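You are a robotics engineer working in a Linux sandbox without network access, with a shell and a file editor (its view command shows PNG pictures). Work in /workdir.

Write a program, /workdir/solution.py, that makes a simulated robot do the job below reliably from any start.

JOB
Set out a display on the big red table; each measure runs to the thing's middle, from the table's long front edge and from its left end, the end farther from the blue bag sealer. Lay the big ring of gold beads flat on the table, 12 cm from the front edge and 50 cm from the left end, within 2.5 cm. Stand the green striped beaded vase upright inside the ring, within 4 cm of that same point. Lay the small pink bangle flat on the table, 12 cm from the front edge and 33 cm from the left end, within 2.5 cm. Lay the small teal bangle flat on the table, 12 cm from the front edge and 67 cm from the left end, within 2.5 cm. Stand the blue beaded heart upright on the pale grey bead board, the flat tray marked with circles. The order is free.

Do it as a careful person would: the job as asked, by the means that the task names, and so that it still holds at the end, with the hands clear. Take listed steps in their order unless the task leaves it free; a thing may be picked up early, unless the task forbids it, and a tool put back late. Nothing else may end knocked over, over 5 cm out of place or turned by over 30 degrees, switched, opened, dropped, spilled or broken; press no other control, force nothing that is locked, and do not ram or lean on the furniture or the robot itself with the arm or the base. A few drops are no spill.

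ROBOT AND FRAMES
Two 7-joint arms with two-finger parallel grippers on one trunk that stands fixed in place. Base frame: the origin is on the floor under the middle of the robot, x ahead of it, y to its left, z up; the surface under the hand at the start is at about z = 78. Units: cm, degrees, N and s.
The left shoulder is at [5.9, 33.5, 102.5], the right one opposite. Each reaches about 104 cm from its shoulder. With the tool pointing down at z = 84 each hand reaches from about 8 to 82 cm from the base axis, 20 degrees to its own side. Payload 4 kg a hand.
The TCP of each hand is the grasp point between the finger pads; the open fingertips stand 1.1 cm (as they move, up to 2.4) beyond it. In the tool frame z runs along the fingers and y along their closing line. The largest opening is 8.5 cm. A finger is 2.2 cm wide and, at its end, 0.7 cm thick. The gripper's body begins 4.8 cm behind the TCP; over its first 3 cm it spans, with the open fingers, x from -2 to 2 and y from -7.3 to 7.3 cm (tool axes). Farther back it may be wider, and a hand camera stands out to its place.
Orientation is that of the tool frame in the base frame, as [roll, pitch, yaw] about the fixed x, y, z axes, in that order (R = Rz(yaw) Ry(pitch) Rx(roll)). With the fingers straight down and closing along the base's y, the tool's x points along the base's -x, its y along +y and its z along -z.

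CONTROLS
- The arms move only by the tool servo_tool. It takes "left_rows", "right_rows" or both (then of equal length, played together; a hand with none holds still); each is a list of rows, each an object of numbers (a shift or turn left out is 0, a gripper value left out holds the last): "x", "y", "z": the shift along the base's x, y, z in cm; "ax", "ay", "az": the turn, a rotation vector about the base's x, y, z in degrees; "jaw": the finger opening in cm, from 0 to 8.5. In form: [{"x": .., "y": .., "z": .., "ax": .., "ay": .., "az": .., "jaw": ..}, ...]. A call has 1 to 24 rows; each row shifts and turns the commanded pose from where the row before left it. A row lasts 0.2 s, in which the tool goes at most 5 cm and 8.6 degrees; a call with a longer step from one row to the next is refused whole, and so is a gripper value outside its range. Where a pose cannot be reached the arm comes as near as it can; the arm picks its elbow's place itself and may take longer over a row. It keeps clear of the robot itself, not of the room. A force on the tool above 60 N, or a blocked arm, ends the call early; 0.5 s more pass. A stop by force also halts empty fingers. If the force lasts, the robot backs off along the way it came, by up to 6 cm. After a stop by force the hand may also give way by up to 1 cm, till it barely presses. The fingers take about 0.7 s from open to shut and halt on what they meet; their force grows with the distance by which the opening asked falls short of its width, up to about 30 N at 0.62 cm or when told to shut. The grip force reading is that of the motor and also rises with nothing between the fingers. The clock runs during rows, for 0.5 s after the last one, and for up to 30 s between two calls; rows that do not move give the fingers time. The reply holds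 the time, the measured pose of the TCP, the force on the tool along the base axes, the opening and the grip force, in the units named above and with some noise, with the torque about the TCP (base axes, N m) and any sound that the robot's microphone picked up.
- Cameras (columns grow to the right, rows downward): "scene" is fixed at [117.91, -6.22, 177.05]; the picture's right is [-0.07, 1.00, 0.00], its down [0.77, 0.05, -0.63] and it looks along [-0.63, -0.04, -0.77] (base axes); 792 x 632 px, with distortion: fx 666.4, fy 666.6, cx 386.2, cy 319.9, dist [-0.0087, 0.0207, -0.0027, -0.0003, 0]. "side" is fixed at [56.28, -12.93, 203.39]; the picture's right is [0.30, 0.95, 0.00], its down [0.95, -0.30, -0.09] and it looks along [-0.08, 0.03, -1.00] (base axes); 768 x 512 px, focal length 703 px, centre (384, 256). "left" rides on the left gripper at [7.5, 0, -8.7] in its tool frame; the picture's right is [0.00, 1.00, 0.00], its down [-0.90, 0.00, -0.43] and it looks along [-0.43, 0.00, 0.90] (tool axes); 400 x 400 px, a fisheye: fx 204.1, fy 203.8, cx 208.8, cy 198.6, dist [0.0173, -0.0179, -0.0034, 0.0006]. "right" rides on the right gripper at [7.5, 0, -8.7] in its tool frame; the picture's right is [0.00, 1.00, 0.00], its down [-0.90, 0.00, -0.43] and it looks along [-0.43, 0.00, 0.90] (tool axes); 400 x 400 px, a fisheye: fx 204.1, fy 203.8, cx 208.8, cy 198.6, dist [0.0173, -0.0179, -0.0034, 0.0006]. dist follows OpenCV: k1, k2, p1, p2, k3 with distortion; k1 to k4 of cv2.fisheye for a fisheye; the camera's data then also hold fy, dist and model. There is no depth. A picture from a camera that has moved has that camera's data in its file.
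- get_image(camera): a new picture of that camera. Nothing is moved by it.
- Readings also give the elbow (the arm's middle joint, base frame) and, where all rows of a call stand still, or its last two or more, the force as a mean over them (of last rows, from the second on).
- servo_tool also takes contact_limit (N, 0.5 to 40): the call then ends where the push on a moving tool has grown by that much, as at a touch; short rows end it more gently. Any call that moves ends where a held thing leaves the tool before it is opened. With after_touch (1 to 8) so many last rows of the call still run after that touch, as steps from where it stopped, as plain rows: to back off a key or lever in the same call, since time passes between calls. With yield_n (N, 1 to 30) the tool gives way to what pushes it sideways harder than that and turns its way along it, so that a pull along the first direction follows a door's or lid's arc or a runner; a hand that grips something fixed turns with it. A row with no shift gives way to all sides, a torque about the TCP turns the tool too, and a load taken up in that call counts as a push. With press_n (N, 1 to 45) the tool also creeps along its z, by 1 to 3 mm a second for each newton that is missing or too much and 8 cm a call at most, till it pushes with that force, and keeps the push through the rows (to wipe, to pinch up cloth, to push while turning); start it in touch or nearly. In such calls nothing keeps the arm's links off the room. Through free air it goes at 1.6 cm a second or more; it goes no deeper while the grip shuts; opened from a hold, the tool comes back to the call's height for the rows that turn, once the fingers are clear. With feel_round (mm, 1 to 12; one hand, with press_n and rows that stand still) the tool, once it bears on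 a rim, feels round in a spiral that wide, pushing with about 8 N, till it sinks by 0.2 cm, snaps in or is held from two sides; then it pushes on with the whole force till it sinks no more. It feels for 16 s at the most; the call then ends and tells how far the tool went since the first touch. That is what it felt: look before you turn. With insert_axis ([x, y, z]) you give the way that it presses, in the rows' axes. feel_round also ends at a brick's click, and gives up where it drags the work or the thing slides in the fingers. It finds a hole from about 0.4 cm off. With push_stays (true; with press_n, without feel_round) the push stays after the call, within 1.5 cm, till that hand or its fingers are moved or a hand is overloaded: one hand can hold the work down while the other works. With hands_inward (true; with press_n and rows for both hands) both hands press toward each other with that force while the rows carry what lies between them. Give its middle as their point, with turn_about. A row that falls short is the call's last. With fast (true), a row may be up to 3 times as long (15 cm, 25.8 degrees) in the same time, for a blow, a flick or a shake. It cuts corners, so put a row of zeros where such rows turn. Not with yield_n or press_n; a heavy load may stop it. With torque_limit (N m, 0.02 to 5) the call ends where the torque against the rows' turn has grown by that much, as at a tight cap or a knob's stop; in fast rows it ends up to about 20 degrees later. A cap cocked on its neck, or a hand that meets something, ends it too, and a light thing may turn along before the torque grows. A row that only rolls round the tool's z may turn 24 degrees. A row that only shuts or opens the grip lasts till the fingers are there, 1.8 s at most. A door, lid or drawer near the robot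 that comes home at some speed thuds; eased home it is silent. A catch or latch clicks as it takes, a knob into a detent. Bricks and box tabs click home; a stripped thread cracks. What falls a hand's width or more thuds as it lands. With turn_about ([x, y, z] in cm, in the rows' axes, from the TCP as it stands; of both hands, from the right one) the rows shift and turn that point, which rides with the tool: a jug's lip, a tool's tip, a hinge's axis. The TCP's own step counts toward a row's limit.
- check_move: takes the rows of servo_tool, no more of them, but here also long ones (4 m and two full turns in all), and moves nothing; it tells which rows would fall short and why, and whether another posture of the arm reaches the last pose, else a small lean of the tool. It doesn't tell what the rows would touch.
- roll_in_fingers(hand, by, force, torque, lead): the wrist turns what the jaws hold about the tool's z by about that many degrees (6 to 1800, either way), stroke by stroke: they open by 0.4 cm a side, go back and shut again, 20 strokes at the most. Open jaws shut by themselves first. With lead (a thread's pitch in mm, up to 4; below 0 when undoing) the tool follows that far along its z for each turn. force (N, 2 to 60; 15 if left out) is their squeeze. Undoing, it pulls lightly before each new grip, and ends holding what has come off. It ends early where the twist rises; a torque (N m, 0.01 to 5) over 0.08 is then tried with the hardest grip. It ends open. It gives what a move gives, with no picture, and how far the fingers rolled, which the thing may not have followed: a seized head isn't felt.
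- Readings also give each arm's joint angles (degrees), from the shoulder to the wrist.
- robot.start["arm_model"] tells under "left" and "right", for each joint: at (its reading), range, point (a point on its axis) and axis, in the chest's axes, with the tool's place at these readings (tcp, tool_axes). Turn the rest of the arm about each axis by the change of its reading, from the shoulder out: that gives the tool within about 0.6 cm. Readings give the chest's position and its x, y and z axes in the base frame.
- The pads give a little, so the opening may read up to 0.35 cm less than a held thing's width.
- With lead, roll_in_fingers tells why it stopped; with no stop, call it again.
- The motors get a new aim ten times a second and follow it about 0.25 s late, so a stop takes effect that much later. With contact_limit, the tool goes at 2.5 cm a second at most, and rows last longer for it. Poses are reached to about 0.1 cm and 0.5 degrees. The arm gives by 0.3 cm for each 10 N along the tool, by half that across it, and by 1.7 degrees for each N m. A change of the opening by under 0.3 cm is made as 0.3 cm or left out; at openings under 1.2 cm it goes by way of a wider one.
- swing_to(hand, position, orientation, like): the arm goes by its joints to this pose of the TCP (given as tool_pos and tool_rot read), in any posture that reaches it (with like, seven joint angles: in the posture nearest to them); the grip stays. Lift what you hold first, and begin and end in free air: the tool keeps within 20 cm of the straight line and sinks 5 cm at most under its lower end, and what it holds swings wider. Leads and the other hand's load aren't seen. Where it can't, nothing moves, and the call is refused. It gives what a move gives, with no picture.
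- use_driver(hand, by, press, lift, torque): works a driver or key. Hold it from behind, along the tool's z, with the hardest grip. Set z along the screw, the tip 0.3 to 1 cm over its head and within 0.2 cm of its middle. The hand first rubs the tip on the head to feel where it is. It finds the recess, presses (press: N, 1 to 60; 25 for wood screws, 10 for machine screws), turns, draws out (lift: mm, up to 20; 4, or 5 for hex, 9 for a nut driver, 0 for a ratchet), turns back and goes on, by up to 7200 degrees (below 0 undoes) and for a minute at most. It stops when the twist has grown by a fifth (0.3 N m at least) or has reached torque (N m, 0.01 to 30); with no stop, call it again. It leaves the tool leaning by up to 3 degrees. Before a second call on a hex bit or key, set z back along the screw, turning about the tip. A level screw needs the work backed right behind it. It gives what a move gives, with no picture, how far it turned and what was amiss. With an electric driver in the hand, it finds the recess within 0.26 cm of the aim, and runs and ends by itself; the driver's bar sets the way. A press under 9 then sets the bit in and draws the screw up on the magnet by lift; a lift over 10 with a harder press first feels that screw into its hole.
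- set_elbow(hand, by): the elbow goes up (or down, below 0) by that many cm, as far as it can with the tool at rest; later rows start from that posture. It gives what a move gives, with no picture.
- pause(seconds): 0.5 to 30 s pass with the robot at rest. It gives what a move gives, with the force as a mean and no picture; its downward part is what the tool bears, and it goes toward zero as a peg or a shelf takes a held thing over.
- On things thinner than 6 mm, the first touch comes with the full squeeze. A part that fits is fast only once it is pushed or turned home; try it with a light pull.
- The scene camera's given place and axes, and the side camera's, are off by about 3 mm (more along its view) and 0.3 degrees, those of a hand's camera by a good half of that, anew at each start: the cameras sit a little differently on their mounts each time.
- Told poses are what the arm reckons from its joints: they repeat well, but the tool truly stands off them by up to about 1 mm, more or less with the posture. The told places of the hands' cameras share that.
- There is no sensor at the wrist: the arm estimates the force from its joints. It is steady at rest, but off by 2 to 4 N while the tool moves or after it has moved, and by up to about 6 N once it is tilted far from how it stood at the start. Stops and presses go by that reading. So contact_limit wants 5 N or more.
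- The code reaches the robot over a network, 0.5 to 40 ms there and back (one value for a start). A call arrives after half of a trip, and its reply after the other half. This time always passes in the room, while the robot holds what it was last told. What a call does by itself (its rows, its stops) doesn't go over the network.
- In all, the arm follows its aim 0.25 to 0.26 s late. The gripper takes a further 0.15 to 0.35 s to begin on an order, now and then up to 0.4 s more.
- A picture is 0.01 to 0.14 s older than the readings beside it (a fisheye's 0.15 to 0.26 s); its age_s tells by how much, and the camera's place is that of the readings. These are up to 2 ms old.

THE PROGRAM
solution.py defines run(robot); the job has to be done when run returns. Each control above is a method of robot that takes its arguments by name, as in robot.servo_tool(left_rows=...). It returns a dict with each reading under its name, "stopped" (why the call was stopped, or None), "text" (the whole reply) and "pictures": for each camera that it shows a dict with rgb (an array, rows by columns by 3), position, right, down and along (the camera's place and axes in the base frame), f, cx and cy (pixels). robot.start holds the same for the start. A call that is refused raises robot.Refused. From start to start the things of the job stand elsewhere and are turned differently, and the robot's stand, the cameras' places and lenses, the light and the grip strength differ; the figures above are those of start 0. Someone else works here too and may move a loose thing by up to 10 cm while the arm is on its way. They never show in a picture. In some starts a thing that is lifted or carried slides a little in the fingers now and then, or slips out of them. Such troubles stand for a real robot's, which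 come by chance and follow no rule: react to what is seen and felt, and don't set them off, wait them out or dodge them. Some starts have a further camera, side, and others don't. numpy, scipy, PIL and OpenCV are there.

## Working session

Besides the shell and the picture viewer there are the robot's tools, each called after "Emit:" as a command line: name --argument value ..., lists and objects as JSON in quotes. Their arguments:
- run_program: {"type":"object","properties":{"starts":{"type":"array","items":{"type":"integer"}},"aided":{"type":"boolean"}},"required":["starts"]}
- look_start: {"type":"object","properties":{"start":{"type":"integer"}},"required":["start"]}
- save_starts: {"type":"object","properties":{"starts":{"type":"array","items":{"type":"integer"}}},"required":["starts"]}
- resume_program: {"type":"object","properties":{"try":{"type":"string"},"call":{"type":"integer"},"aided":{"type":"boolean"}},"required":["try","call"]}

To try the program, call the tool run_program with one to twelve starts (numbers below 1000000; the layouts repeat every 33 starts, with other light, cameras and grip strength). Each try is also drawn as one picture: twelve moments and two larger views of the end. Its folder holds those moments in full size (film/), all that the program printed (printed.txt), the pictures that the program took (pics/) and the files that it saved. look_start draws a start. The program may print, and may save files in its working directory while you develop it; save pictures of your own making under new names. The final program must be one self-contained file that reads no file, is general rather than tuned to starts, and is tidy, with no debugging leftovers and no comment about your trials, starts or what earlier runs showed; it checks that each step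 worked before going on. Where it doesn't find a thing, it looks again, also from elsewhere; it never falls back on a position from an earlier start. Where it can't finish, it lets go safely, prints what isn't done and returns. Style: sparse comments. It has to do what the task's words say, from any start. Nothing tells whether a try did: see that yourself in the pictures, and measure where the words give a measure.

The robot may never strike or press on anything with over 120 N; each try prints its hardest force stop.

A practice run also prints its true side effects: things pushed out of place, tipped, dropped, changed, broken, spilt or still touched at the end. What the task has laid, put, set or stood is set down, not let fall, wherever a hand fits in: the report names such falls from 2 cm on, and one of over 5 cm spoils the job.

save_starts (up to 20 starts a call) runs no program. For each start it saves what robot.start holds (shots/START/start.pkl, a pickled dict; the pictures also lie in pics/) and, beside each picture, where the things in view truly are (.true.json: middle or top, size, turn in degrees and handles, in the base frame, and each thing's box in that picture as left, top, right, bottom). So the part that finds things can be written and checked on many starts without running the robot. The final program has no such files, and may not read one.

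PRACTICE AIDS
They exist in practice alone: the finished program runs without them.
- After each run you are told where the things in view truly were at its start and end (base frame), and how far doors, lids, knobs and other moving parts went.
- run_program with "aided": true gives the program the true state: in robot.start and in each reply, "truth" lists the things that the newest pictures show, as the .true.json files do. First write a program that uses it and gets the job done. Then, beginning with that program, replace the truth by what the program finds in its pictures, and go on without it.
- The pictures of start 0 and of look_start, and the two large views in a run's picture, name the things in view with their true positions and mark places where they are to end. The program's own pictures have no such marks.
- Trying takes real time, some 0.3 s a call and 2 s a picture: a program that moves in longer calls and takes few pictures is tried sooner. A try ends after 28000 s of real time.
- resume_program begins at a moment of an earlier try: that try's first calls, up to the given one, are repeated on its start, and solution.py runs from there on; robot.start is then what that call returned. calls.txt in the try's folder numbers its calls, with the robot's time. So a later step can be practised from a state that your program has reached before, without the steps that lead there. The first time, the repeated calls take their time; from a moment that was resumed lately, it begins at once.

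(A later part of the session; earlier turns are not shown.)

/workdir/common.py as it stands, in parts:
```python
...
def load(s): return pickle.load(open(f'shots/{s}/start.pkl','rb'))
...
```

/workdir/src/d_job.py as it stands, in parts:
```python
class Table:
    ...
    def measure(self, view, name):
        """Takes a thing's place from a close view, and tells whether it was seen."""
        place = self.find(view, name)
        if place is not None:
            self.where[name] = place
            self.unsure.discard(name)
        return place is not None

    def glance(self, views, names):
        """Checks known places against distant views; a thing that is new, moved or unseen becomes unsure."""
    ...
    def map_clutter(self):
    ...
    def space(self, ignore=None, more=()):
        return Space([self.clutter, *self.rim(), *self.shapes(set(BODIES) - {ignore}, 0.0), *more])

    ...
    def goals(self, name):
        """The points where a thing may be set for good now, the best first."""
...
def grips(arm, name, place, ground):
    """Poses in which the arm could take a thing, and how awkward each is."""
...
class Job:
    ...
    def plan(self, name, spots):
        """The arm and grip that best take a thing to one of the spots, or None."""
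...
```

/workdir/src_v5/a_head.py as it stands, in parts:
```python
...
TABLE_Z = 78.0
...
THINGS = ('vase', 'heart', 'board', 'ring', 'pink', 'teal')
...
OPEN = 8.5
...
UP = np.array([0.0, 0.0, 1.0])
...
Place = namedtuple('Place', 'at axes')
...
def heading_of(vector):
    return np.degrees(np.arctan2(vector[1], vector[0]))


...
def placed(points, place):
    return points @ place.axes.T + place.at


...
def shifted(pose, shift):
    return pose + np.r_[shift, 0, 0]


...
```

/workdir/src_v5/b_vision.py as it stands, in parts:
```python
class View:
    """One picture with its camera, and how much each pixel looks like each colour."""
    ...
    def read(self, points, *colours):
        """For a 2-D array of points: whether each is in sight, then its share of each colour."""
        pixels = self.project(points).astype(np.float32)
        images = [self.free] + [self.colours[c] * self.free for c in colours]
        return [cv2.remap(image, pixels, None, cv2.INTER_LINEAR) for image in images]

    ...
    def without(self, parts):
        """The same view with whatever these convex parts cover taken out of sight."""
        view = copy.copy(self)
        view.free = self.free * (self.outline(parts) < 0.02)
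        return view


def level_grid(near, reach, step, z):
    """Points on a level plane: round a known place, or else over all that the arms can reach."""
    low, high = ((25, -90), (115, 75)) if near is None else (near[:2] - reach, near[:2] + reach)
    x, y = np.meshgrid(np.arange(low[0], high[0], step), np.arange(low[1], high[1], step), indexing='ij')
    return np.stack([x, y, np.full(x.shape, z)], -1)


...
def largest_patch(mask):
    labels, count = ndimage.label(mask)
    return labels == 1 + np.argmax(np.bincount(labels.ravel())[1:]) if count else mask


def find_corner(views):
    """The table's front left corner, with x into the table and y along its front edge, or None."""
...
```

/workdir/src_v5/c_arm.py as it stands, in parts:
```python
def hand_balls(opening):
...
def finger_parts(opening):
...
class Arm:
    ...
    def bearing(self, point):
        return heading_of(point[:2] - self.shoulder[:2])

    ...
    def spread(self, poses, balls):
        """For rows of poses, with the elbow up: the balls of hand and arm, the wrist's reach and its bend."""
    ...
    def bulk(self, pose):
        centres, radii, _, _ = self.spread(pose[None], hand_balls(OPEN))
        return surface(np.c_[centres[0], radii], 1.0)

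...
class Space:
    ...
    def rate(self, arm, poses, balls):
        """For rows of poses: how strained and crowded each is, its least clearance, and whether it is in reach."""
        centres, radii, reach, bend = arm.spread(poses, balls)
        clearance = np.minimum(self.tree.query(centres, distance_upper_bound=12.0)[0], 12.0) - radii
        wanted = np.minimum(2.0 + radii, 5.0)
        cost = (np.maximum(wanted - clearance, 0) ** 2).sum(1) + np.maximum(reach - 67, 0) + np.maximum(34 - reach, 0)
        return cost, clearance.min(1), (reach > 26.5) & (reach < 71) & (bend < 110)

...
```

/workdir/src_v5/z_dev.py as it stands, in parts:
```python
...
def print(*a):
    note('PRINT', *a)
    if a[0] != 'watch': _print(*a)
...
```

```bash
cd /workdir; ls runs/042_start339/pics | head -150 | tr '\n' ' '; echo; sed -n 95,170p runs/042_start339/calls.txt | cut -c1-170; cat src/b_vision.py
```

```text
000_left.json 000_left.png 000_right.json 000_right.png 000_scene.json 000_scene.png 000_side.json 000_side.png 007_left.json 007_left.png 008_right.json 008_right.png 009_scene.json 009_scene.png 010_side.json 010_side.png 013_right.json 013_right.png 017_right.json 017_right.png 024_left.json 024_left.png 028_left.json 028_left.png 031_left.json 031_left.png 043_left.json 043_left.png 047_left.json 047_left.png 048_right.json 048_right.png 049_scene.json 049_scene.png 050_side.json 050_side.png 053_left.json 053_left.png 058_left.json 058_left.png 062_left.json 062_left.png 065_left.json 065_left.png 078_left.json 078_left.png 083_left.json 083_left.png 084_right.json 084_right.png 085_scene.json 085_scene.png 086_side.json 086_side.png 089_right.json 089_right.png 097_left.json 097_left.png 100_left.json 100_left.png 104_left.json 104_left.png 118_right.json 118_right.png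 123_left.json 123_left.png 124_right.json 124_right.png 125_scene.json 125_scene.png 126_side.json 126_side.png 129_left.json 129_left.png 133_left.json 133_left.png 138_right.json 138_right.png 146_right.json 146_right.png 149_right.json 149_right.png 151_right.json 151_right.png 155_right.json 155_right.png 164_right.json 164_right.png 165_left.json 165_left.png 181_left.json 181_left.png 184_left.json 184_left.png 185_right.json 185_right.png 186_scene.json 186_scene.png 187_side.json 187_side.png 190_left.json 190_left.png 191_left.json 191_left.png 
95 147.5 s check_move
96 151.8 s servo_tool
97 151.9 s check_move
98 155.0 s servo_tool
99 155.0 s get_image
100 155.1 s check_move
101 158.2 s servo_tool
102 159.7 s servo_tool
103 159.7 s get_image
104 159.7 s get_image
105 160.2 s get_image
106 160.3 s get_image
107 160.9 s check_move
108 164.8 s servo_tool
109 164.8 s get_image
110 165.2 s check_move
111 169.8 s servo_tool
112 169.8 s get_image
113 170.1 s check_move
114 173.0 s servo_tool
115 173.0 s check_move
116 175.7 s servo_tool
117 175.7 s get_image
118 176.0 s check_move
119 179.9 s servo_tool
120 190.3 s swing_to
121 190.3 s check_move
122 194.8 s servo_tool
123 194.9 s get_image
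124 200.7 s servo_tool
125 200.8 s get_image
126 205.2 s servo_tool
127 205.2 s get_image
128 209.6 s servo_tool
129 211.4 s servo_tool
130 211.4 s get_image
131 214.0 s servo_tool
132 214.1 s check_move
133 215.4 s servo_tool
134 219.1 s servo_tool
135 223.7 s servo_tool
136 228.3 s servo_tool
137 229.7 s servo_tool
138 229.7 s get_image
139 229.8 s get_image
140 229.9 s check_move
141 231.2 s servo_tool
142 233.8 s servo_tool
143 235.1 s servo_tool
144 236.4 s servo_tool
145 239.3 s servo_tool
146 239.4 s check_move
147 242.9 s servo_tool
148 253.2 s swing_to
149 253.2 s check_move
150 254.8 s servo_tool
151 254.8 s check_move
152 257.1 s servo_tool
153 257.1 s get_image
154 257.2 s check_move
155 259.5 s servo_tool
156 259.5 s get_image
157 259.5 s get_image
158 260.0 s get_image
159 260.1 s get_image
160 260.3 s check_move
161 263.2 s servo_tool
162 263.2 s get_image
163 263.4 s get_image
164 263.7 s check_move
165 266.6 s servo_tool
class View:
    """One picture with its camera, and how much each pixel looks like each colour."""

    def __init__(self, picture):
        self.picture = picture
        self.at = np.array(picture['position'], float)
        self.axes = np.array([picture['right'], picture['down'], picture['along']], float)
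        self.focal = np.array([picture['f'], picture.get('fy', picture['f'])])
        self.centre = np.array([picture['cx'], picture['cy']])
        self.fisheye = picture.get('model') == 'fisheye'
        rgb = cv2.GaussianBlur(picture['rgb'].astype(np.float32), (0, 0), 0.7)
        self.size = np.array(rgb.shape[1::-1])
        self.free = np.ones(rgb.shape[:2], np.float32)
        if self.fisheye:
            v, u = (np.indices(rgb.shape[:2]) - self.centre[::-1, None, None]) / self.focal[0]
            self.free *= (np.hypot(u, v) < 1.04) & (v < 0.58)
        log = np.log(np.minimum(rgb * WHITE_BALANCE, 255 * WHITE_BALANCE.min()) + 3)
        red, blue = log[..., 0] - log[..., 1], log[..., 2] - log[..., 1]
        bluer_than_table = blue - 0.22 * red ** 2
        lit = ramp(rgb.max(2) / np.median(rgb.max(2)[self.free > 0]), 0.3, 0.6)
        blue_fringe = cv2.dilate(ramp(blue - np.maximum(red, 0), 0.05, 0.2), np.ones((7, 7)))
        self.colours = {
            'gold': ramp(-blue, 0.35, 0.9) * ramp(red, -0.2, 0.0) * ramp(-red, -0.95, -0.7),
            'pink': ramp(bluer_than_table, 0.06, 0.18) * ramp(red, 0.06, 0.2) * lit * (1 - blue_fringe),
            'teal': ramp(-red, 0.08, 0.35) * ramp(blue, -0.3, -0.1) * ramp(-blue, -0.5, -0.3),
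            'blue': ramp(blue - 0.6 * np.maximum(red, 0), 0.15, 0.45) * ramp(red, -0.55, -0.35),
            'green': ramp(-red, 0.0, 0.35) * ramp(-blue, 0.1, 0.45),
            'grey': ramp(-np.abs(red), -0.17, -0.09) * ramp(-np.abs(blue), -0.17, -0.09) * lit,
            'table': ramp(red, 0.1, 0.24) * ramp(-np.abs(bluer_than_table), -0.3, -0.18)}

    def project(self, points):
        x, y, z = np.moveaxis((points - self.at) @ self.axes.T, -1, 0)
        k = self.picture.get('dist')
        if self.fisheye:
            radius = np.hypot(x, y) + 1e-9
            t = np.minimum(np.arctan2(radius, z), 1.4)
            scale = t * (1 + k[0] * t ** 2 + k[1] * t ** 4 + k[2] * t ** 6 + k[3] * t ** 8) / radius
            u, v = x * scale, y * scale
        else:
            u, v = (np.clip(a / np.maximum(z, 1e-3), -1.5, 1.5) for a in (x, y))
            if k is not None:
                r2 = u * u + v * v
                scale = 1 + k[0] * r2 + k[1] * r2 ** 2 + k[4] * r2 ** 3
                u, v = (u * scale + 2 * k[2] * u * v + k[3] * (r2 + 2 * u * u),
                        v * scale + 2 * k[3] * u * v + k[2] * (r2 + 2 * v * v))
        return np.stack([u, v], -1) * self.focal + self.centre

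    def rough_ray(self, pixel):
        uv = (np.asarray(pixel) - self.centre) / self.focal
        radius = np.hypot(*uv) + 1e-9
        return np.r_[uv, radius / np.tan(radius) if self.fisheye else 1.0] @ self.axes

    def read(self, points, *colours):
        """For a 2-D array of points: whether each is in sight, then its share of each colour."""
        pixels = self.project(points).astype(np.float32)
        images = [self.free] + [self.colours[c] * self.free for c in colours]
        return [cv2.remap(image, pixels, None, cv2.INTER_LINEAR) for image in images]

    def outline(self, parts, window=None):
        """The soft silhouette of convex parts, within a window (left, top, right, bottom)."""
        window = np.r_[0, 0, self.size] if window is None else window
        width, height = window[2:] - window[:2]
        fine = 4 if max(width, height) < 160 else 2
        canvas = np.zeros((height * fine, width * fine), np.uint8)
        for part in parts:
            if ((part - self.at) @ self.axes[2]).max() > 0:
                corners = (self.project(part) - window[:2] + 0.5) * fine - 0.5
                hull = cv2.convexHull(corners.astype(np.float32))
                cv2.fillConvexPoly(canvas, np.round(hull * 16).astype(np.int32), 255, cv2.LINE_8, 4)
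        small = cv2.resize(canvas, (width, height), interpolation=cv2.INTER_AREA)
        return cv2.GaussianBlur(small.astype(np.float32) / 255, (0, 0), 1.0)

    def without(self, parts):
        """The same view with whatever these convex parts cover taken out of sight."""
        view = copy.copy(self)
        view.free = self.free * (self.outline(parts) < 0.02)
        return view


def level_grid(near, reach, step, z):
    """Points on a level plane: round a known place, or else over all that the arms can reach."""
    low, high = ((25, -90), (115, 75)) if near is None else (near[:2] - reach, near[:2] + reach)
    x, y = np.meshgrid(np.arange(low[0], high[0], step), np.arange(low[1], high[1], step), indexing='ij')
    return np.stack([x, y, np.full(x.shape, z)], -1)


def kernel_points(reach, step):
    span = np.arange(-round(reach / step), round(reach / step) + 1) * step
    return np.stack(np.meshgrid(span, span, indexing='ij'), -1)


def local_mean(values, seen, kernel):
    """The mean of the seen values under the kernel at each cell, and the share that is seen."""
    kernel = (kernel / kernel.sum()).astype(np.float32)
    share = cv2.filter2D(seen, -1, kernel, borderType=cv2.BORDER_CONSTANT)
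    return cv2.filter2D(values, -1, kernel, borderType=cv2.BORDER_CONSTANT) / np.maximum(share, 0.05), share


def largest_patch(mask):
    labels, count = ndimage.label(mask)
    return labels == 1 + np.argmax(np.bincount(labels.ravel())[1:]) if count else mask


def find_corner(views):
    """The table's front left corner, with x into the table and y along its front edge, or None."""
    step, front, left = 0.2, [], []
    grid = level_grid(np.array([50.0, 25.0]), np.array([32.0, 60.0]), step, TABLE_Z)
    for view in views:
        seen, red = view.read(grid, 'table')
        top = largest_patch(cv2.GaussianBlur(red, (0, 0), 1.0) > 0.5)
        sure = top & ndimage.binary_erosion(seen > 0.99, iterations=5)
        i, j = top.argmax(0), np.arange(top.shape[1])
        front.append(grid[i, j][sure[i, j]] - (step / 2, 0, 0))
        i, j = np.arange(top.shape[0]), top.shape[1] - 1 - top[:, ::-1].argmax(1)
        left.append(grid[i, j][sure[i, j]] + (0, step / 2, 0))
    front, left = np.vstack(front), np.vstack(left)
    if not len(front) or not len(left):
        return None

    def edge(points, normal):
        offsets = np.sort(points @ normal)
        counts = np.searchsorted(offsets, offsets + 0.5) - np.arange(len(offsets))
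        first = counts.argmax()
        return counts[first] * step, offsets[first:first + counts[first]].mean()

    yaws = np.arange(-25, 25, 0.1)
    lengths = np.array([edge(front, direction(yaw))[0] + edge(left, direction(yaw + 90))[0] for yaw in yaws])
    yaw = yaws[lengths > 0.98 * lengths.max()].mean()
    (front_length, depth), (left_length, across) = edge(front, direction(yaw)), edge(left, direction(yaw + 90))
    if front_length < 25 or left_length < 12:
        return None
    return Place(depth * direction(yaw) + across * direction(yaw + 90) + TABLE_Z * UP, turn('z', yaw))


def find_board(view, near=None):
    """The bead board by its four grey edges against the red table, or None. Near a known place three will do."""
    step = 0.5
    grid = level_grid(None if near is None else near.at, 28.0, step, TABLE_Z + BOARD_RIM)
    _, grey, red = view.read(grid, 'grey', 'table')
    offsets, best = kernel_points(16.0, step), (1.2, None)
    allowed = near is None or np.linalg.norm((grid - near.at)[..., :2], axis=-1) < 13

    def band(along, across):
        weights = (along & (np.abs(across) < 0.75)).astype(np.float32)
        return cv2.filter2D(grey - red, -1, weights / weights.sum(), borderType=cv2.BORDER_CONSTANT)

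    for yaw in range(0, 180, 5):
        local, edges = offsets @ turn('z', yaw)[:2, :2], []
        for axis, sign in itertools.product((0, 1), (-1, 1)):
            along = np.abs(local[..., 1 - axis]) < BOARD_HALF[1 - axis]
            outside = sign * local[..., axis] - BOARD_HALF[axis]
            edges.append(np.minimum(band(along, outside + 0.75), -band(along, outside - 0.75)))
        score = sum(edges) * allowed * ((np.array(edges) > 0.2).sum(0) >= (4 if near is None else 3))
        cell = np.unravel_index(score.argmax(), score.shape)
        if score[cell] > best[0]:
            best = score[cell], Place(np.r_[grid[cell][:2], TABLE_Z], turn('z', yaw))
    return best[1]


def fit_hoop(view, hoop, ground, start, least):
    """Centres a circle on the hoop's beads. Gives None unless at least so many twelfths of it show, on bare ground."""
    at, spokes = start, ellipse(1, 1, 0, 120)
    offsets = np.linspace(-0.9, 0.9, 19) * hoop.bead
    for _ in range(6):
        at = ground(at) + hoop.bead / 2 * UP
        seen, colour = view.read(at + spokes[:, None] * (hoop.radius + offsets)[:, None], hoop.colour)
        whole = seen[:, 8:-4].min(1) > 0.9
        weight = colour.sum(1) * whole
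        normal = spokes[:, :2].T @ (spokes[:, :2] * weight[:, None]) + np.eye(2)
        at[:2] += np.linalg.solve(normal, spokes[:, :2].T @ (colour @ offsets * whole))
    flanks = at + spokes[:, None] * (hoop.radius + np.array([[-1.4], [1.4]]) * hoop.bead)
    seen, beside, red, grey = view.read(flanks, hoop.colour, 'table', 'grey')
    in_sight = whole.reshape(12, -1).mean(1) > 0.6
    beads = (colour[:, 6:-6].max(1) * whole).reshape(12, -1).mean(1)
    beaded = in_sight & (beads > 0.04 + 2 * beside.reshape(12, -1).mean(1))
    on_bare_ground = (np.maximum(red, grey).sum(0) > 0.62 * seen.sum(0) - 10).all()
    if beaded.sum() < max(least, 0.74 * in_sight.sum()) or not on_bare_ground:
        return None
    return Place(ground(at), np.eye(3))


def find_hoop(view, hoop, ground, near=None):
    """A ring or bangle that lies flat, or None; ground gives what lies under a point."""
    step = hoop.bead / 6
    if near is None:
        grid = level_grid(None, None, step, TABLE_Z + hoop.bead / 2)
    else:
        grid = level_grid(near.at, 22.0, step, ground(near.at)[2] + hoop.bead / 2)
    seen, colour = view.read(grid, hoop.colour)
    off = np.abs(np.linalg.norm(kernel_points(hoop.radius + 1.5 * hoop.bead, step), axis=-1) - hoop.radius) / hoop.bead
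    beads, share = local_mean(colour, seen, off < 0.35)
    score = beads - 2 * local_mean(colour, seen, (off > 0.9) & (off < 1.5))[0]
    score *= (share > 0.6) & (np.linalg.norm(grid - view.at, axis=-1) < 62 * hoop.bead)
    trials = [(grid[np.unravel_index(score.argmax(), score.shape)], 7)] if score.max() > hoop.faintest else []
    if near is not None:
        trials.append((near.at, 3 if hoop.radius > 5 else 4))
    return next(filter(None, (fit_hoop(view, hoop, ground, *trial) for trial in trials)), None)


def filled(colour, weave):
    """A colour's image with the hollows of each patch, and the breaks between patches up to a width, filled in."""
    hulls = np.zeros(colour.shape, np.uint8)
    for patch in cv2.findContours((colour > 0.5).astype(np.uint8), cv2.RETR_EXTERNAL, cv2.CHAIN_APPROX_SIMPLE)[0]:
        cv2.fillConvexPoly(hulls, cv2.convexHull(patch), 1)
    disc = cv2.getStructuringElement(cv2.MORPH_ELLIPSE, (int(min(weave, 41)) | 1,) * 2)
    return cv2.morphologyEx(np.maximum(colour, cv2.erode(hulls, None)), cv2.MORPH_CLOSE, disc)


def fit_outline(view, solid, place_of, count):
    """Fits count numbers, from which place_of makes a place, to the thing's colour. Gives the place and the overlap."""
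    x, steps, overlap = np.zeros(count), np.eye(count), 0.0
    scale = view.focal[0] / np.linalg.norm(placed(solid.middle * UP, place_of(x)) - view.at)
    shown = filled(view.colours[solid.colour] * view.free, solid.weave * scale)

    def drawn(values, window):
        place = place_of(values)
        return view.outline([placed(part, place) for part in solid.parts], window).ravel()

    for step in (0.8, 0.8, 0.5, 0.4, 0.3, 0.2, 0.15, 0.15, 0.15):
        pixels = view.project(placed(np.vstack(solid.parts), place_of(x)))
        window = np.clip([pixels.min(0) - 2.5 * scale, pixels.max(0) + 2.5 * scale], 0, view.size).astype(int).ravel()
        if (window[2:] - window[:2]).min() < 6:
            return place_of(x), 0.0
        area = np.s_[window[1]:window[3], window[0]:window[2]]
        weight = view.free[area].ravel() / scale
        model, target = drawn(x, window) * weight, shown[area].ravel() * weight
        slope = np.array([drawn(x + step * d, window) - drawn(x - step * d, window) for d in steps])
        slope *= weight / (2 * step)
        overlap = np.minimum(model, target).sum() / (np.maximum(model, target).sum() + 1.0)
        x += np.clip(np.linalg.solve(slope @ slope.T + 0.02 * steps, slope @ (target - model)), -2, 2)
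    return place_of(x), overlap


def fit_resting(view, solid, rest, middle, yaw, ground):
    """Fits where a thing rests, upright or fallen as rest says, from a guess at its middle and its yaw."""
    round_from_above = solid.parts is VASE

    def place_of(x):
        axes = turn('z', yaw + (0 if round_from_above else 12 * x[2])) @ rest.axes
        at = np.r_[middle[:2] + x[:2] - solid.middle * axes[:2, 2], 0]
        return Place(at + (ground(middle)[2] + rest.at[2]) * UP, axes)
    return fit_outline(view, solid, place_of, 2 if round_from_above else 3)


def fit_held(view, solid, tool, held):
    """Fits where a thing sits in the tool's frame after sliding and turning between the pads, or gives None."""
    def place_of(x):
        spin = turn('y', 8 * x[2])
        return Place(placed(spin @ held.at + (x[0], 0, x[1]), tool), tool.axes @ spin @ held.axes)
    place, overlap = fit_outline(view, solid, place_of, 3)
    return within(place, tool) if overlap > 0.55 else None


def find_solid(view, solid, ground, near=None):
    """The upright vase, or the heart upright or fallen, or None."""
    patches, _ = ndimage.label(ndimage.binary_closing(view.colours[solid.colour] * view.free > 0.5, iterations=4))
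    sizes = np.bincount(patches.ravel())[1:]
    spots = [np.argwhere(patches == 1 + i).mean(0)[::-1] for i in np.argsort(-sizes)[:4] if sizes[i] > 60]

    def guesses(heights):
        for spot, height in itertools.product(spots, heights):
            ray = view.rough_ray(spot)
            middle = view.at + ray * (TABLE_Z + height - view.at[2]) / min(ray[2], -1e-3)
            if 25 < middle[0] < 95 and -85 < middle[1] < 70 and (near is None or gap(middle, near.at) < 35):
                yield middle

    if solid.parts is VASE:
        trials = [(STANDING, middle, 0) for middle in guesses([solid.middle, 28.0])]
    else:
        trials = [(STANDING, middle, yaw) for middle in guesses([solid.middle]) for yaw in (0, 60, 120)]
        trials += [(FALLEN_HEART, middle, yaw) for middle in guesses([5.0]) for yaw in range(0, 360, 60)]
    if near is not None:
        rest = STANDING if upright(near) else FALLEN_HEART
        trials.insert(0, (rest, placed(solid.middle * UP, near), heading_of(near.axes[:, 0])))
    best = 0.6, None
    for rest, middle, yaw in trials:
        place, overlap = fit_resting(view, solid, rest, middle, yaw, ground)
        seen = view.read(placed(np.vstack(solid.parts), place)[None])[0].mean()
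        if overlap > best[0] + 0.02 and (seen > 0.35 if upright(rest) else seen > 0.7 and overlap > 0.75):
            best = overlap, place
        if best[0] > 0.9:
            break
    return best[1]


def find_clutter(views, solids, hoops, board):
    """Points above the table through which no picture shows bare table, board or hoop."""
    flat = level_grid(None, None, 1.0, TABLE_Z)
    top = flat[largest_patch(sum(view.read(flat, 'table')[1] for view in views) > 0.9)]
    if len(top) < 100:
        return np.zeros((0, 3))
    extent = Delaunay(top[cv2.convexHull(top[:, :2].astype(np.float32), returnPoints=False)[:, 0], :2])
    points = flat.reshape(-1, 3) + np.arange(1.5, 13.0, 1.5)[:, None, None] * UP
    looks, bare = np.zeros((2,) + points.shape[:2])
    for view in views:
        view = view.without(solids)
        on_board = view.colours['grey'] * view.outline(board)
        view.colours = {'bare': np.maximum.reduce([view.colours['table'], on_board, view.outline(hoops)])}
        seen, clear = view.read(points, 'bare')
        behind = view.at + (points - view.at) * (TABLE_Z - view.at[2]) / (points[..., 2:] - view.at[2])
        seen = (seen > 0.99) & (extent.find_simplex(behind[..., :2]) >= 0)
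        looks += seen
        bare += seen * clear
    return points[(looks >= 2) & (bare < 0.5)]
```

```bash
cd /workdir; export OMP_NUM_THREADS=1 OPENBLAS_NUM_THREADS=1; cat runs/042_start339/pics/133_left.json | head -c 900; echo; cat tv.py | head -40
cat > t47.py <<'E'
import json, numpy as np, solution as S
from PIL import Image
S.note=lambda *a: None
def pic(n):
    d='runs/042_start339/pics/'+n
    p=json.load(open(d+'.json')); p['rgb']=np.array(Image.open(d+'.png').convert('RGB')); return p
p=pic('133_left'); print({k:v for k,v in p.items() if k!='rgb'})
E
python t47.py
```

```text
{"position": [40.48, 43.06, 109.79], "right": [0.2552, -0.9669, 0.0027], "down": [-0.9073, -0.2386, 0.3461], "along": [-0.334, -0.0908, -0.9382], "f": 204.1, "cx": 208.8, "cy": 198.6, "fy": 203.8, "dist": [0.0173, -0.0179, -0.0034, 0.0006], "model": "fisheye", "age_s": 0.211}
import time,sys
exec(''.join(open('src/'+f).read() for f in ('a_head.py','b_vision.py','c_arm.py','d_job.py')))
from common import *
np.set_printoptions(precision=2,suppress=True,linewidth=200)
def mkview(pic,st,cam):
    v=View(pic)
    return v.without(Arm(None,cam,st).fingers()) if cam in('left','right') else v
def ev(e): return mkview(e['pic'],e['st'],e['cam'])
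def floor_of(T):
    b=[t for t in T if t['name']=='bead board' and 'top' in t]
    if not b: return lambda p:np.r_[p[:2],78.]
    b=b[0]['top']; return lambda p:np.r_[p[:2],78.5 if abs(p[0]-b[0])<7.5 and abs(p[1]-b[1])<12 else 78.]
def rep(S):
    for k in S:
        v=S[k]; ok=np.array([x for x in v if x is not None])
        print(f'{k:34s} {len(ok)}/{len(v)}',*( ('mean',ok.mean(0),'maxabs',np.abs(ok).max(0)) if len(ok) else ()))
def L(run): return pickle.load(open(glob.glob(f'runs/{run}')[0]+'/log.pkl','rb'))
def show(run,idx,cols=4,w=400,fn='v/a.png'):
    l=L(run); ims=[]
    for i in idx:
        im=(255*(l[i]['pic']['rgb']/255.)**0.8).astype(np.uint8).copy(); cv2.putText(im,f"{i} {l[i]['cam']} {l[i]['tag']}",(5,390),0,0.5,(255,255,0),1); ims.append(im)
    mont(ims,cols,fn,w=w)
{'position': [40.48, 43.06, 109.79], 'right': [0.2552, -0.9669, 0.0027], 'down': [-0.9073, -0.2386, 0.3461], 'along': [-0.334, -0.0908, -0.9382], 'f': 204.1, 'cx': 208.8, 'cy': 198.6, 'fy': 203.8, 'dist': [0.0173, -0.0179, -0.0034, 0.0006], 'model': 'fisheye', 'age_s': 0.211}
```

```bash
cd /workdir; export OMP_NUM_THREADS=1 OPENBLAS_NUM_THREADS=1
cat > t47.py <<'E'
from tv import *
import json
from PIL import Image
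def view(n):
    d='runs/042_start339/pics/'+n
    p=json.load(open(d+'.json')); p['rgb']=np.array(Image.open(d+'.png').convert('RGB')); v=View(p)
    if v.fisheye:
        T=np.array([[0,1,0],[-0.9,0,-0.43],[-0.43,0,0.9]]); T[1:]/=np.linalg.norm(T[1]); ax=v.axes.T@T
        tool=Place(v.at-ax@np.array([7.5,0,-8.7]),ax)
        v=v.without([placed(q,tool) for q in finger_parts(8.5)])
    return v
class R: Refused=RuntimeError; start={}
job=Job(R()); t=job.table
for sv,close in ((['007_left','008_right','009_scene','010_side'],[]),(['123_left','124_right','125_scene','126_side'],[('board','129_left'),('heart','133_left')]),(['184_left','185_right','186_scene','187_side'],[('heart','190_left'),('heart','191_left')])):
    t.views=[view(n) for n in sv[:2]]; t.glance(t.views,THINGS); t.corner=t.corner or find_corner(t.views)
    t.views+=[view(n) for n in sv[2:]]
    for name,n in close:
        t.views.append(view(n)); print(name,t.measure(t.views[-1],name))
    t.map_clutter()
    print({k:(v.at.round(1).tolist(),round(heading_of(v.axes[:,0]))) for k,v in t.where.items()})
    h=t.where['heart']; c=t.clutter; d=np.linalg.norm(c[:,:2]-h.at[:2],axis=1); print('clutter near heart',c[d<15][:20],(d<15).sum())
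    print(job.plan('heart',t.goals('heart')) if t.goals('heart') else 'no goals')
    arm=job.arms[0]; poses,costs=grips(arm,'heart',h,t.ground); print(len(poses),arm.bearing(h.at))
    sp=t.space('heart',[job.arms[1].bulk(job.arms[1].lookout)]); hand=hand_balls(OPEN)
    for i in range(0,len(poses),3):
        print(poses[i],[ (np.round(x,1).item()) for x in sp.rate(arm,poses[i:i+1],hand)],arm.spread(poses[i:i+1],hand)[2:], [np.round(x,1).item() for x in sp.rate(arm,shifted(poses[i],7*UP)[None],hand)])
E
python t47.py
```

```text
{'vase': ([46.4, -54.5, 78.0], 0), 'heart': ([40.5, 43.0, 78.0], 101), 'board': ([78.5, 0.5, 78.0], 90), 'ring': ([49.1, -9.5, 78.0], 0), 'pink': ([78.5, 5.1, 78.5], 0), 'teal': ([79.0, -4.9, 78.5], 0)}
clutter near heart [[34.  30.  79.5]
 [34.  31.  79.5]
 [34.  32.  79.5]
 [34.  33.  79.5]
 [34.  34.  79.5]
 [34.  35.  79.5]
 [34.  36.  79.5]
 [34.  37.  79.5]
 [34.  38.  79.5]
 [34.  39.  79.5]
 [35.  30.  79.5]
 [35.  31.  79.5]
 [35.  32.  79.5]
 [35.  33.  79.5]
 [35.  34.  79.5]
 [35.  35.  79.5]
 [35.  36.  79.5]
 [35.  37.  79.5]
 [35.  38.  79.5]
 [35.  39.  79.5]] 123
no goals
42 15.347350853914008Traceback (most recent call last):
    return bound(*args, **kwds)
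numpy._core._exceptions._UFuncOutputCastingError: Cannot cast ufunc 'multiply' output from dtype('float64') to dtype('bool') with casting rule 'same_kind'

During handling of the above exception, another exception occurred:

Traceback (most recent call last):
  File "/workdir/t47.py", line 26, in <module>
    print(poses[i],[ (np.round(x,1).item()) for x in sp.rate(arm,poses[i:i+1],hand)],arm.spread(poses[i:i+1],hand)[2:], [np.round(x,1).item() for x in sp.rate(arm,shifted(poses[i],7*UP)[None],hand)])
                      ~~~~~~~~^^^^^
numpy._core._exceptions._UFuncOutputCastingError: Cannot cast ufunc 'multiply' output from dtype('float64') to dtype('bool') with casting rule 'same_kind'
```

```bash
cd /workdir; export OMP_NUM_THREADS=1 OPENBLAS_NUM_THREADS=1
sed -i 's/np.round(x,1).item()/round(float(x[0]),1)/g; s/c\[d<15\]\[:20\],/np.unique(c[d<15][:,[0,2]],axis=0).tolist(),/; s/range(0,len(poses),3)/range(0,len(poses),6)/' t47.py; python t47.py
```

```text
{'vase': ([46.4, -54.5, 78.0], 0), 'heart': ([40.5, 43.0, 78.0], 101), 'board': ([78.5, 0.5, 78.0], 90), 'ring': ([49.1, -9.5, 78.0], 0), 'pink': ([78.5, 5.1, 78.5], 0), 'teal': ([79.0, -4.9, 78.5], 0)}
clutter near heart [[34.0, 79.5], [34.0, 81.0], [35.0, 79.5], [35.0, 81.0], [35.0, 82.5], [35.0, 84.0], [36.0, 82.5], [36.0, 84.0], [36.0, 85.5], [36.0, 87.0], [37.0, 84.0], [37.0, 85.5], [37.0, 87.0], [37.0, 88.5], [38.0, 87.0], [38.0, 88.5], [38.0, 90.0], [39.0, 90.0]] 123
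no goals
42 15.347350853914008
[ 40.49  42.99  85.9  101.02   0.  ] [0.0, 4.2, 1.0] (array([38.65]), array([38.82])) [0.0, 6.0, 1.0]
[ 40.53  42.81  85.88 101.02  12.  ] [0.4, 3.7, 1.0] (array([38.5]), array([40.41])) [0.0, 6.0, 1.0]
[ 40.56  42.63  85.82 101.02  24.  ] [7.9, 2.7, 1.0] (array([38.99]), array([46.69])) [0.0, 6.0, 1.0]
[ 40.59  42.47  85.73 101.02  36.  ] [28.5, 1.2, 1.0] (array([40.07]), array([55.25])) [0.0, 5.7, 1.0]
[ 40.47  43.09  85.9  -78.98   6.  ] [0.0, 4.4, 1.0] (array([38.96]), array([40.18])) [0.0, 6.0, 1.0]
[ 40.44  43.27  85.86 -78.98  18.  ] [0.0, 4.7, 1.0] (array([40.02]), array([46.33])) [0.0, 6.0, 1.0]
[ 40.4   43.44  85.78 -78.98  30.  ] [0.0, 4.7, 1.0] (array([41.59]), array([55.])) [0.0, 6.0, 1.0]
board True
heart True
{'vase': ([46.4, -54.5, 78.0], 0), 'heart': ([40.3, 43.0, 78.0], 100), 'board': ([78.5, 0.0, 78.0], 90), 'ring': ([46.9, 11.3, 78.0], 0), 'pink': ([78.5, 5.1, 78.5], 0), 'teal': ([79.0, -4.9, 78.5], 0)}
clutter near heart [[30.0, 79.5], [30.0, 81.0], [31.0, 79.5], [31.0, 81.0], [31.0, 82.5], [31.0, 84.0], [32.0, 79.5], [32.0, 81.0], [32.0, 82.5], [32.0, 84.0], [32.0, 85.5], [32.0, 87.0], [33.0, 79.5], [33.0, 81.0], [33.0, 82.5], [33.0, 84.0], [33.0, 85.5], [33.0, 87.0], [33.0, 88.5], [33.0, 90.0], [34.0, 79.5], [34.0, 81.0], [34.0, 82.5], [34.0, 84.0], [34.0, 85.5], [34.0, 87.0], [34.0, 88.5], [34.0, 90.0], [35.0, 79.5], [35.0, 81.0], [35.0, 82.5], [35.0, 84.0], [35.0, 85.5], [35.0, 87.0], [35.0, 88.5], [35.0, 90.0], [36.0, 81.0], [36.0, 82.5], [36.0, 84.0], [36.0, 85.5], [36.0, 87.0], [36.0, 88.5], [36.0, 90.0], [37.0, 88.5], [37.0, 90.0], [43.0, 90.0]] 485
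no goals
42 15.46962020384903
[ 40.27  43.01  85.9  100.4    0.  ] [60.2, -1.2, 1.0] (array([38.46]), array([38.66])) [0.4, 2.0, 1.0]
[ 40.31  42.83  85.88 100.4   12.  ] [60.2, -1.1, 1.0] (array([38.24]), array([40.06])) [0.4, 2.0, 1.0]
[ 40.34  42.65  85.82 100.4   24.  ] [69.4, -1.2, 1.0] (array([38.65]), array([46.23])) [0.5, 2.0, 1.0]
[ 40.37  42.49  85.73 100.4   36.  ] [96.4, -1.3, 1.0] (array([39.68]), array([54.77])) [0.7, 1.9, 1.0]
[ 40.26  43.11  85.9  -79.6    6.  ] [58.4, -1.0, 1.0] (array([38.81]), array([40.13])) [0.4, 2.0, 1.0]
[ 40.22  43.29  85.86 -79.6   18.  ] [62.6, -0.9, 1.0] (array([39.95]), array([46.45])) [0.5, 2.0, 1.0]
[ 40.19  43.46  85.78 -79.6   30.  ] [67.2, -0.5, 1.0] (array([41.59]), array([55.22])) [0.6, 2.0, 1.0]
heart True
heart True
{'vase': ([46.4, -54.5, 78.0], 0), 'heart': ([40.3, 43.0, 78.0], 101), 'board': ([78.5, 0.0, 78.0], 90), 'ring': ([46.9, 11.3, 78.0], 0), 'pink': ([78.5, 5.1, 78.5], 0), 'teal': ([79.0, -4.9, 78.5], 0)}
clutter near heart [[31.0, 79.5], [31.0, 81.0], [32.0, 79.5], [32.0, 81.0], [32.0, 82.5], [32.0, 84.0], [32.0, 85.5], [33.0, 79.5], [33.0, 81.0], [33.0, 82.5], [33.0, 84.0], [33.0, 85.5], [33.0, 87.0], [33.0, 88.5], [33.0, 90.0], [34.0, 79.5], [34.0, 81.0], [34.0, 82.5], [34.0, 84.0], [34.0, 85.5], [34.0, 87.0], [34.0, 88.5], [34.0, 90.0], [35.0, 79.5], [35.0, 81.0], [35.0, 82.5], [35.0, 84.0], [35.0, 85.5], [35.0, 87.0], [35.0, 88.5], [35.0, 90.0], [36.0, 79.5], [36.0, 81.0], [36.0, 82.5], [36.0, 84.0], [36.0, 85.5], [36.0, 87.0], [36.0, 88.5], [36.0, 90.0], [37.0, 90.0], [38.0, 79.5], [43.0, 90.0]] 420
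no goals
42 15.4534518308141
[ 40.25  43.    85.9  100.64   0.  ] [59.4, -1.2, 1.0] (array([38.44]), array([38.64])) [0.6, 1.8, 1.0]
[ 40.29  42.81  85.88 100.64  12.  ] [58.0, -1.1, 1.0] (array([38.24]), array([40.11])) [0.7, 1.8, 1.0]
[ 40.32  42.64  85.82 100.64  24.  ] [66.4, -1.2, 1.0] (array([38.68]), array([46.34])) [0.8, 1.8, 1.0]
[ 40.35  42.48  85.73 100.64  36.  ] [93.4, -1.3, 1.0] (array([39.73]), array([54.89])) [1.1, 1.7, 1.0]
[ 40.23  43.09  85.9  -79.36   6.  ] [57.7, -1.0, 1.0] (array([38.78]), array([40.07])) [0.6, 1.8, 1.0]
[ 40.2   43.27  85.86 -79.36  18.  ] [57.2, -0.9, 1.0] (array([39.89]), array([46.34])) [0.7, 1.8, 1.0]
[ 40.17  43.44  85.78 -79.36  30.  ] [59.5, -0.5, 1.0] (array([41.5]), array([55.08])) [0.8, 1.8, 1.0]
```

```bash
cd /workdir; export OMP_NUM_THREADS=1 OPENBLAS_NUM_THREADS=1
cat > t48.py <<'E'
exec(open('t47.py').read().split("class R:")[0])
vs=[view(n) for n in ['123_left','124_right','125_scene','126_side','129_left','133_left']]
flat=level_grid(None,None,1.0,TABLE_Z)
ims=[]
tot=sum(v.read(flat,'table')[1] for v in vs)
for v in vs:
    ims.append((np.clip(v.read(flat,'table')[1],0,1)*255).astype(np.uint8))
ims.append((largest_patch(tot>0.9)*255).astype(np.uint8)); ims.append(ims[-1]*0)
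ims=[cv2.resize(np.dstack([i]*3)[::-1,::-1],None,fx=2,fy=2,interpolation=0) for i in ims]
top=np.vstack([np.hstack(ims[:4]),np.hstack(ims[4:])])
pics=np.hstack([cv2.resize(vs[i].picture['rgb'],(440,380)) for i in (0,3,5)])
cv2.imwrite('v/a.png',np.vstack([top,pics])[...,::-1])
E
python t48.py
```

```text
(no output)
```

View /workdir/v/a.png

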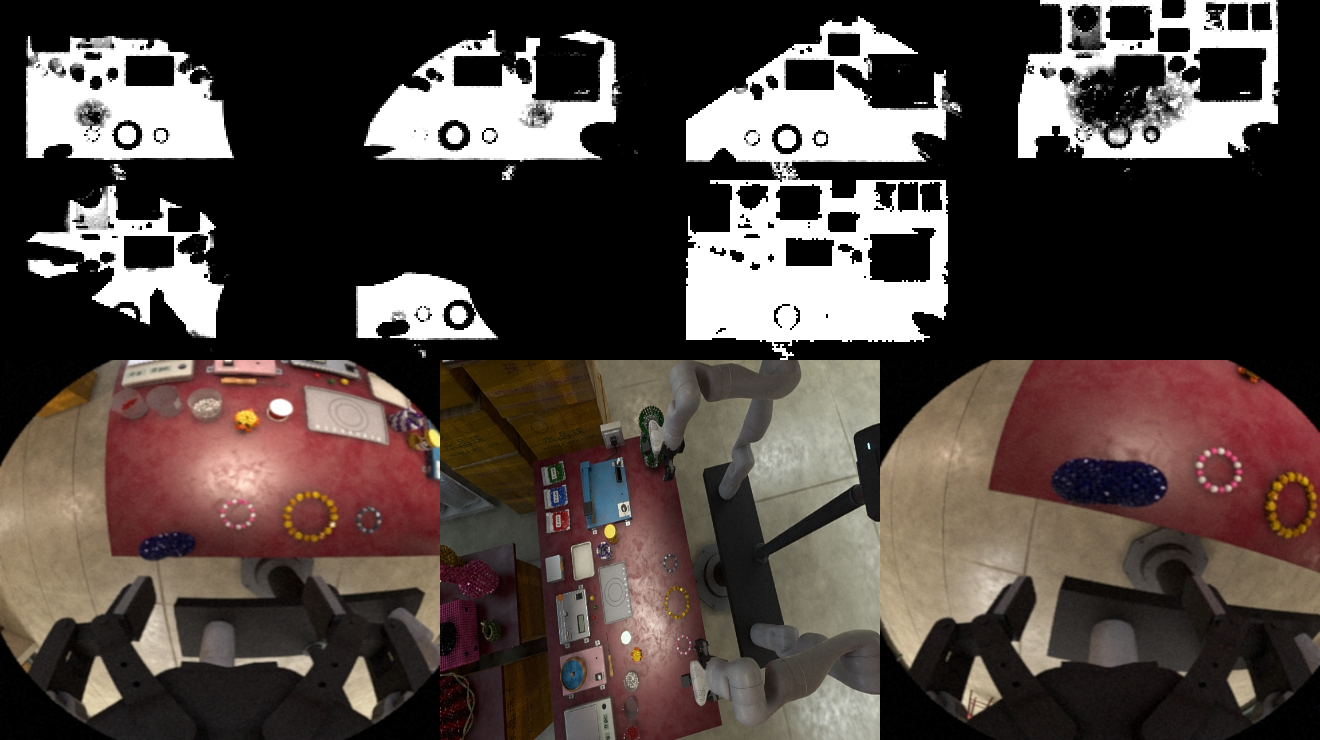

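```bash
cd /workdir; export OMP_NUM_THREADS=1 OPENBLAS_NUM_THREADS=1; nproc; ls -d runs/*/log.pkl | wc -l;  ls -d runs/*/log.pkl | sed 's/_start.*//' | uniq -c | tr '\n' ' '; cat rp.py; cat t44.py; cat common.py | head -40
```

```text
1
121
      1 runs/004      10 runs/005       1 runs/007       6 runs/008       1 runs/010       1 runs/011       1 runs/012      12 runs/013      12 runs/014      12 runs/015       1 runs/016       1 runs/017       1 runs/018       1 runs/019       1 runs/020       1 runs/021       1 runs/022       1 runs/024       1 runs/025       1 runs/026       1 runs/027       1 runs/028       1 runs/029       1 runs/030       1 runs/031      12 runs/032       8 runs/033       1 runs/034       1 runs/038      12 runs/039      10 runs/040       4 runs/041       1 runs/043 import glob
def rep(a,b):
    hits=[p for p in glob.glob('/workdir/src/[a-d]*.py') if a in open(p).read()]
    assert len(hits)==1 and open(hits[0]).read().count(a)==1,(hits,a)
    s=open(hits[0]).read(); open(hits[0],'w').write(s.replace(a,b))
# replans all logged plans with the present code
from tv import *
import os
class R: 
    Refused=Exception; start={}
n=0;ch=0
for d in [d for p in sys.argv[1].split(',') for d in sorted(glob.glob('runs/'+p+'*'))]:
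    if not os.path.exists(d+'/calls.pkl'): continue
    C=pickle.load(open(d+'/calls.pkl','rb')); old=[l.split() for l in open(d+'/out.txt') if 'PLAN' in l]
    seen=set()
    for c,o in zip([c for c in C if c[0]=='plan'],old):
        if c[1] in seen: continue
        seen.add(c[1]); j=Job(R); T=j.table; S=c[2]
        T.where={k:Place(*v) for k,v in S['where'].items()}; T.clutter=S['clutter'].astype(float); T.corner=Place(*S['corner'])
        p=j.plan(c[1],T.goals(c[1])); n+=1
        a=None if p is None else p[0].side
        if a is None or a not in o[2]: print(d[5:],c[1],' '.join(o[2:])[:70],'->',p and (a,p[1]))
print(n)
import pickle, json, glob, numpy as np, cv2
def load(s): return pickle.load(open(f'shots/{s}/start.pkl','rb'))
def truth(s):
    out={}
    for f in sorted(glob.glob(f'shots/{s}/pics/*.true.json')):
        for t in json.load(open(f))['things']:
            k=(t['name'],tuple(t.get('centre',t.get('top',[]))))
            out[k]=t
    return list(out.values())
def mont(ims,cols,fn,w=None):
    if w: ims=[cv2.resize(i,(w,int(i.shape[0]*w/i.shape[1])),interpolation=cv2.INTER_AREA) for i in ims]
    H=max(i.shape[0] for i in ims);W=max(i.shape[1] for i in ims)
    rows=(len(ims)+cols-1)//cols
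    M=np.zeros((rows*H,cols*W,3),np.uint8)
    for k,i in enumerate(ims):
        if i.ndim==2: i=np.dstack([i]*3)
        M[k//cols*H:k//cols*H+i.shape[0],k%cols*W:k%cols*W+i.shape[1]]=i
    cv2.imwrite(fn,M[...,::-1])
def project(pic,P):
    P=np.asarray(P,float); d=P-np.asarray(pic['position'])
    x=d@np.asarray(pic['right']); y=d@np.asarray(pic['down']); z=d@np.asarray(pic['along'])
    k=pic.get('dist'); f=pic['f']; fy=pic.get('fy',f)
    if pic.get('model')=='fisheye':
        r=np.hypot(x,y)+1e-9; t=np.arctan2(r,z); td=t*(1+k[0]*t**2+k[1]*t**4+k[2]*t**6+k[3]*t**8)
        u,v=x/r*td,y/r*td
    else:
        u,v=x/z,y/z
        if k is not None:
            r2=u*u+v*v; s=1+k[0]*r2+k[1]*r2*r2+k[4]*r2**3
            u,v=u*s+2*k[2]*u*v+k[3]*(r2+2*u*u), v*s+k[2]*(r2+2*v*v)+2*k[3]*u*v
    return np.stack([f*u+pic['cx'],fy*v+pic['cy']],-1)
def sample(pic,P,img=None):
    uv=project(pic,P).astype(np.float32)
    return cv2.remap(pic['rgb'] if img is None else img,uv[...,0],uv[...,1],cv2.INTER_CUBIC)
def getp(s,name): return [t for t in truth(s) if t['name']==name]
def logs(pat='runs/00[45]_*'):
    for d in sorted(glob.glob(pat)):
        try: L=pickle.load(open(d+'/log.pkl','rb'))
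        except Exception: continue
        for e in L: e['run']=d; yield e
```

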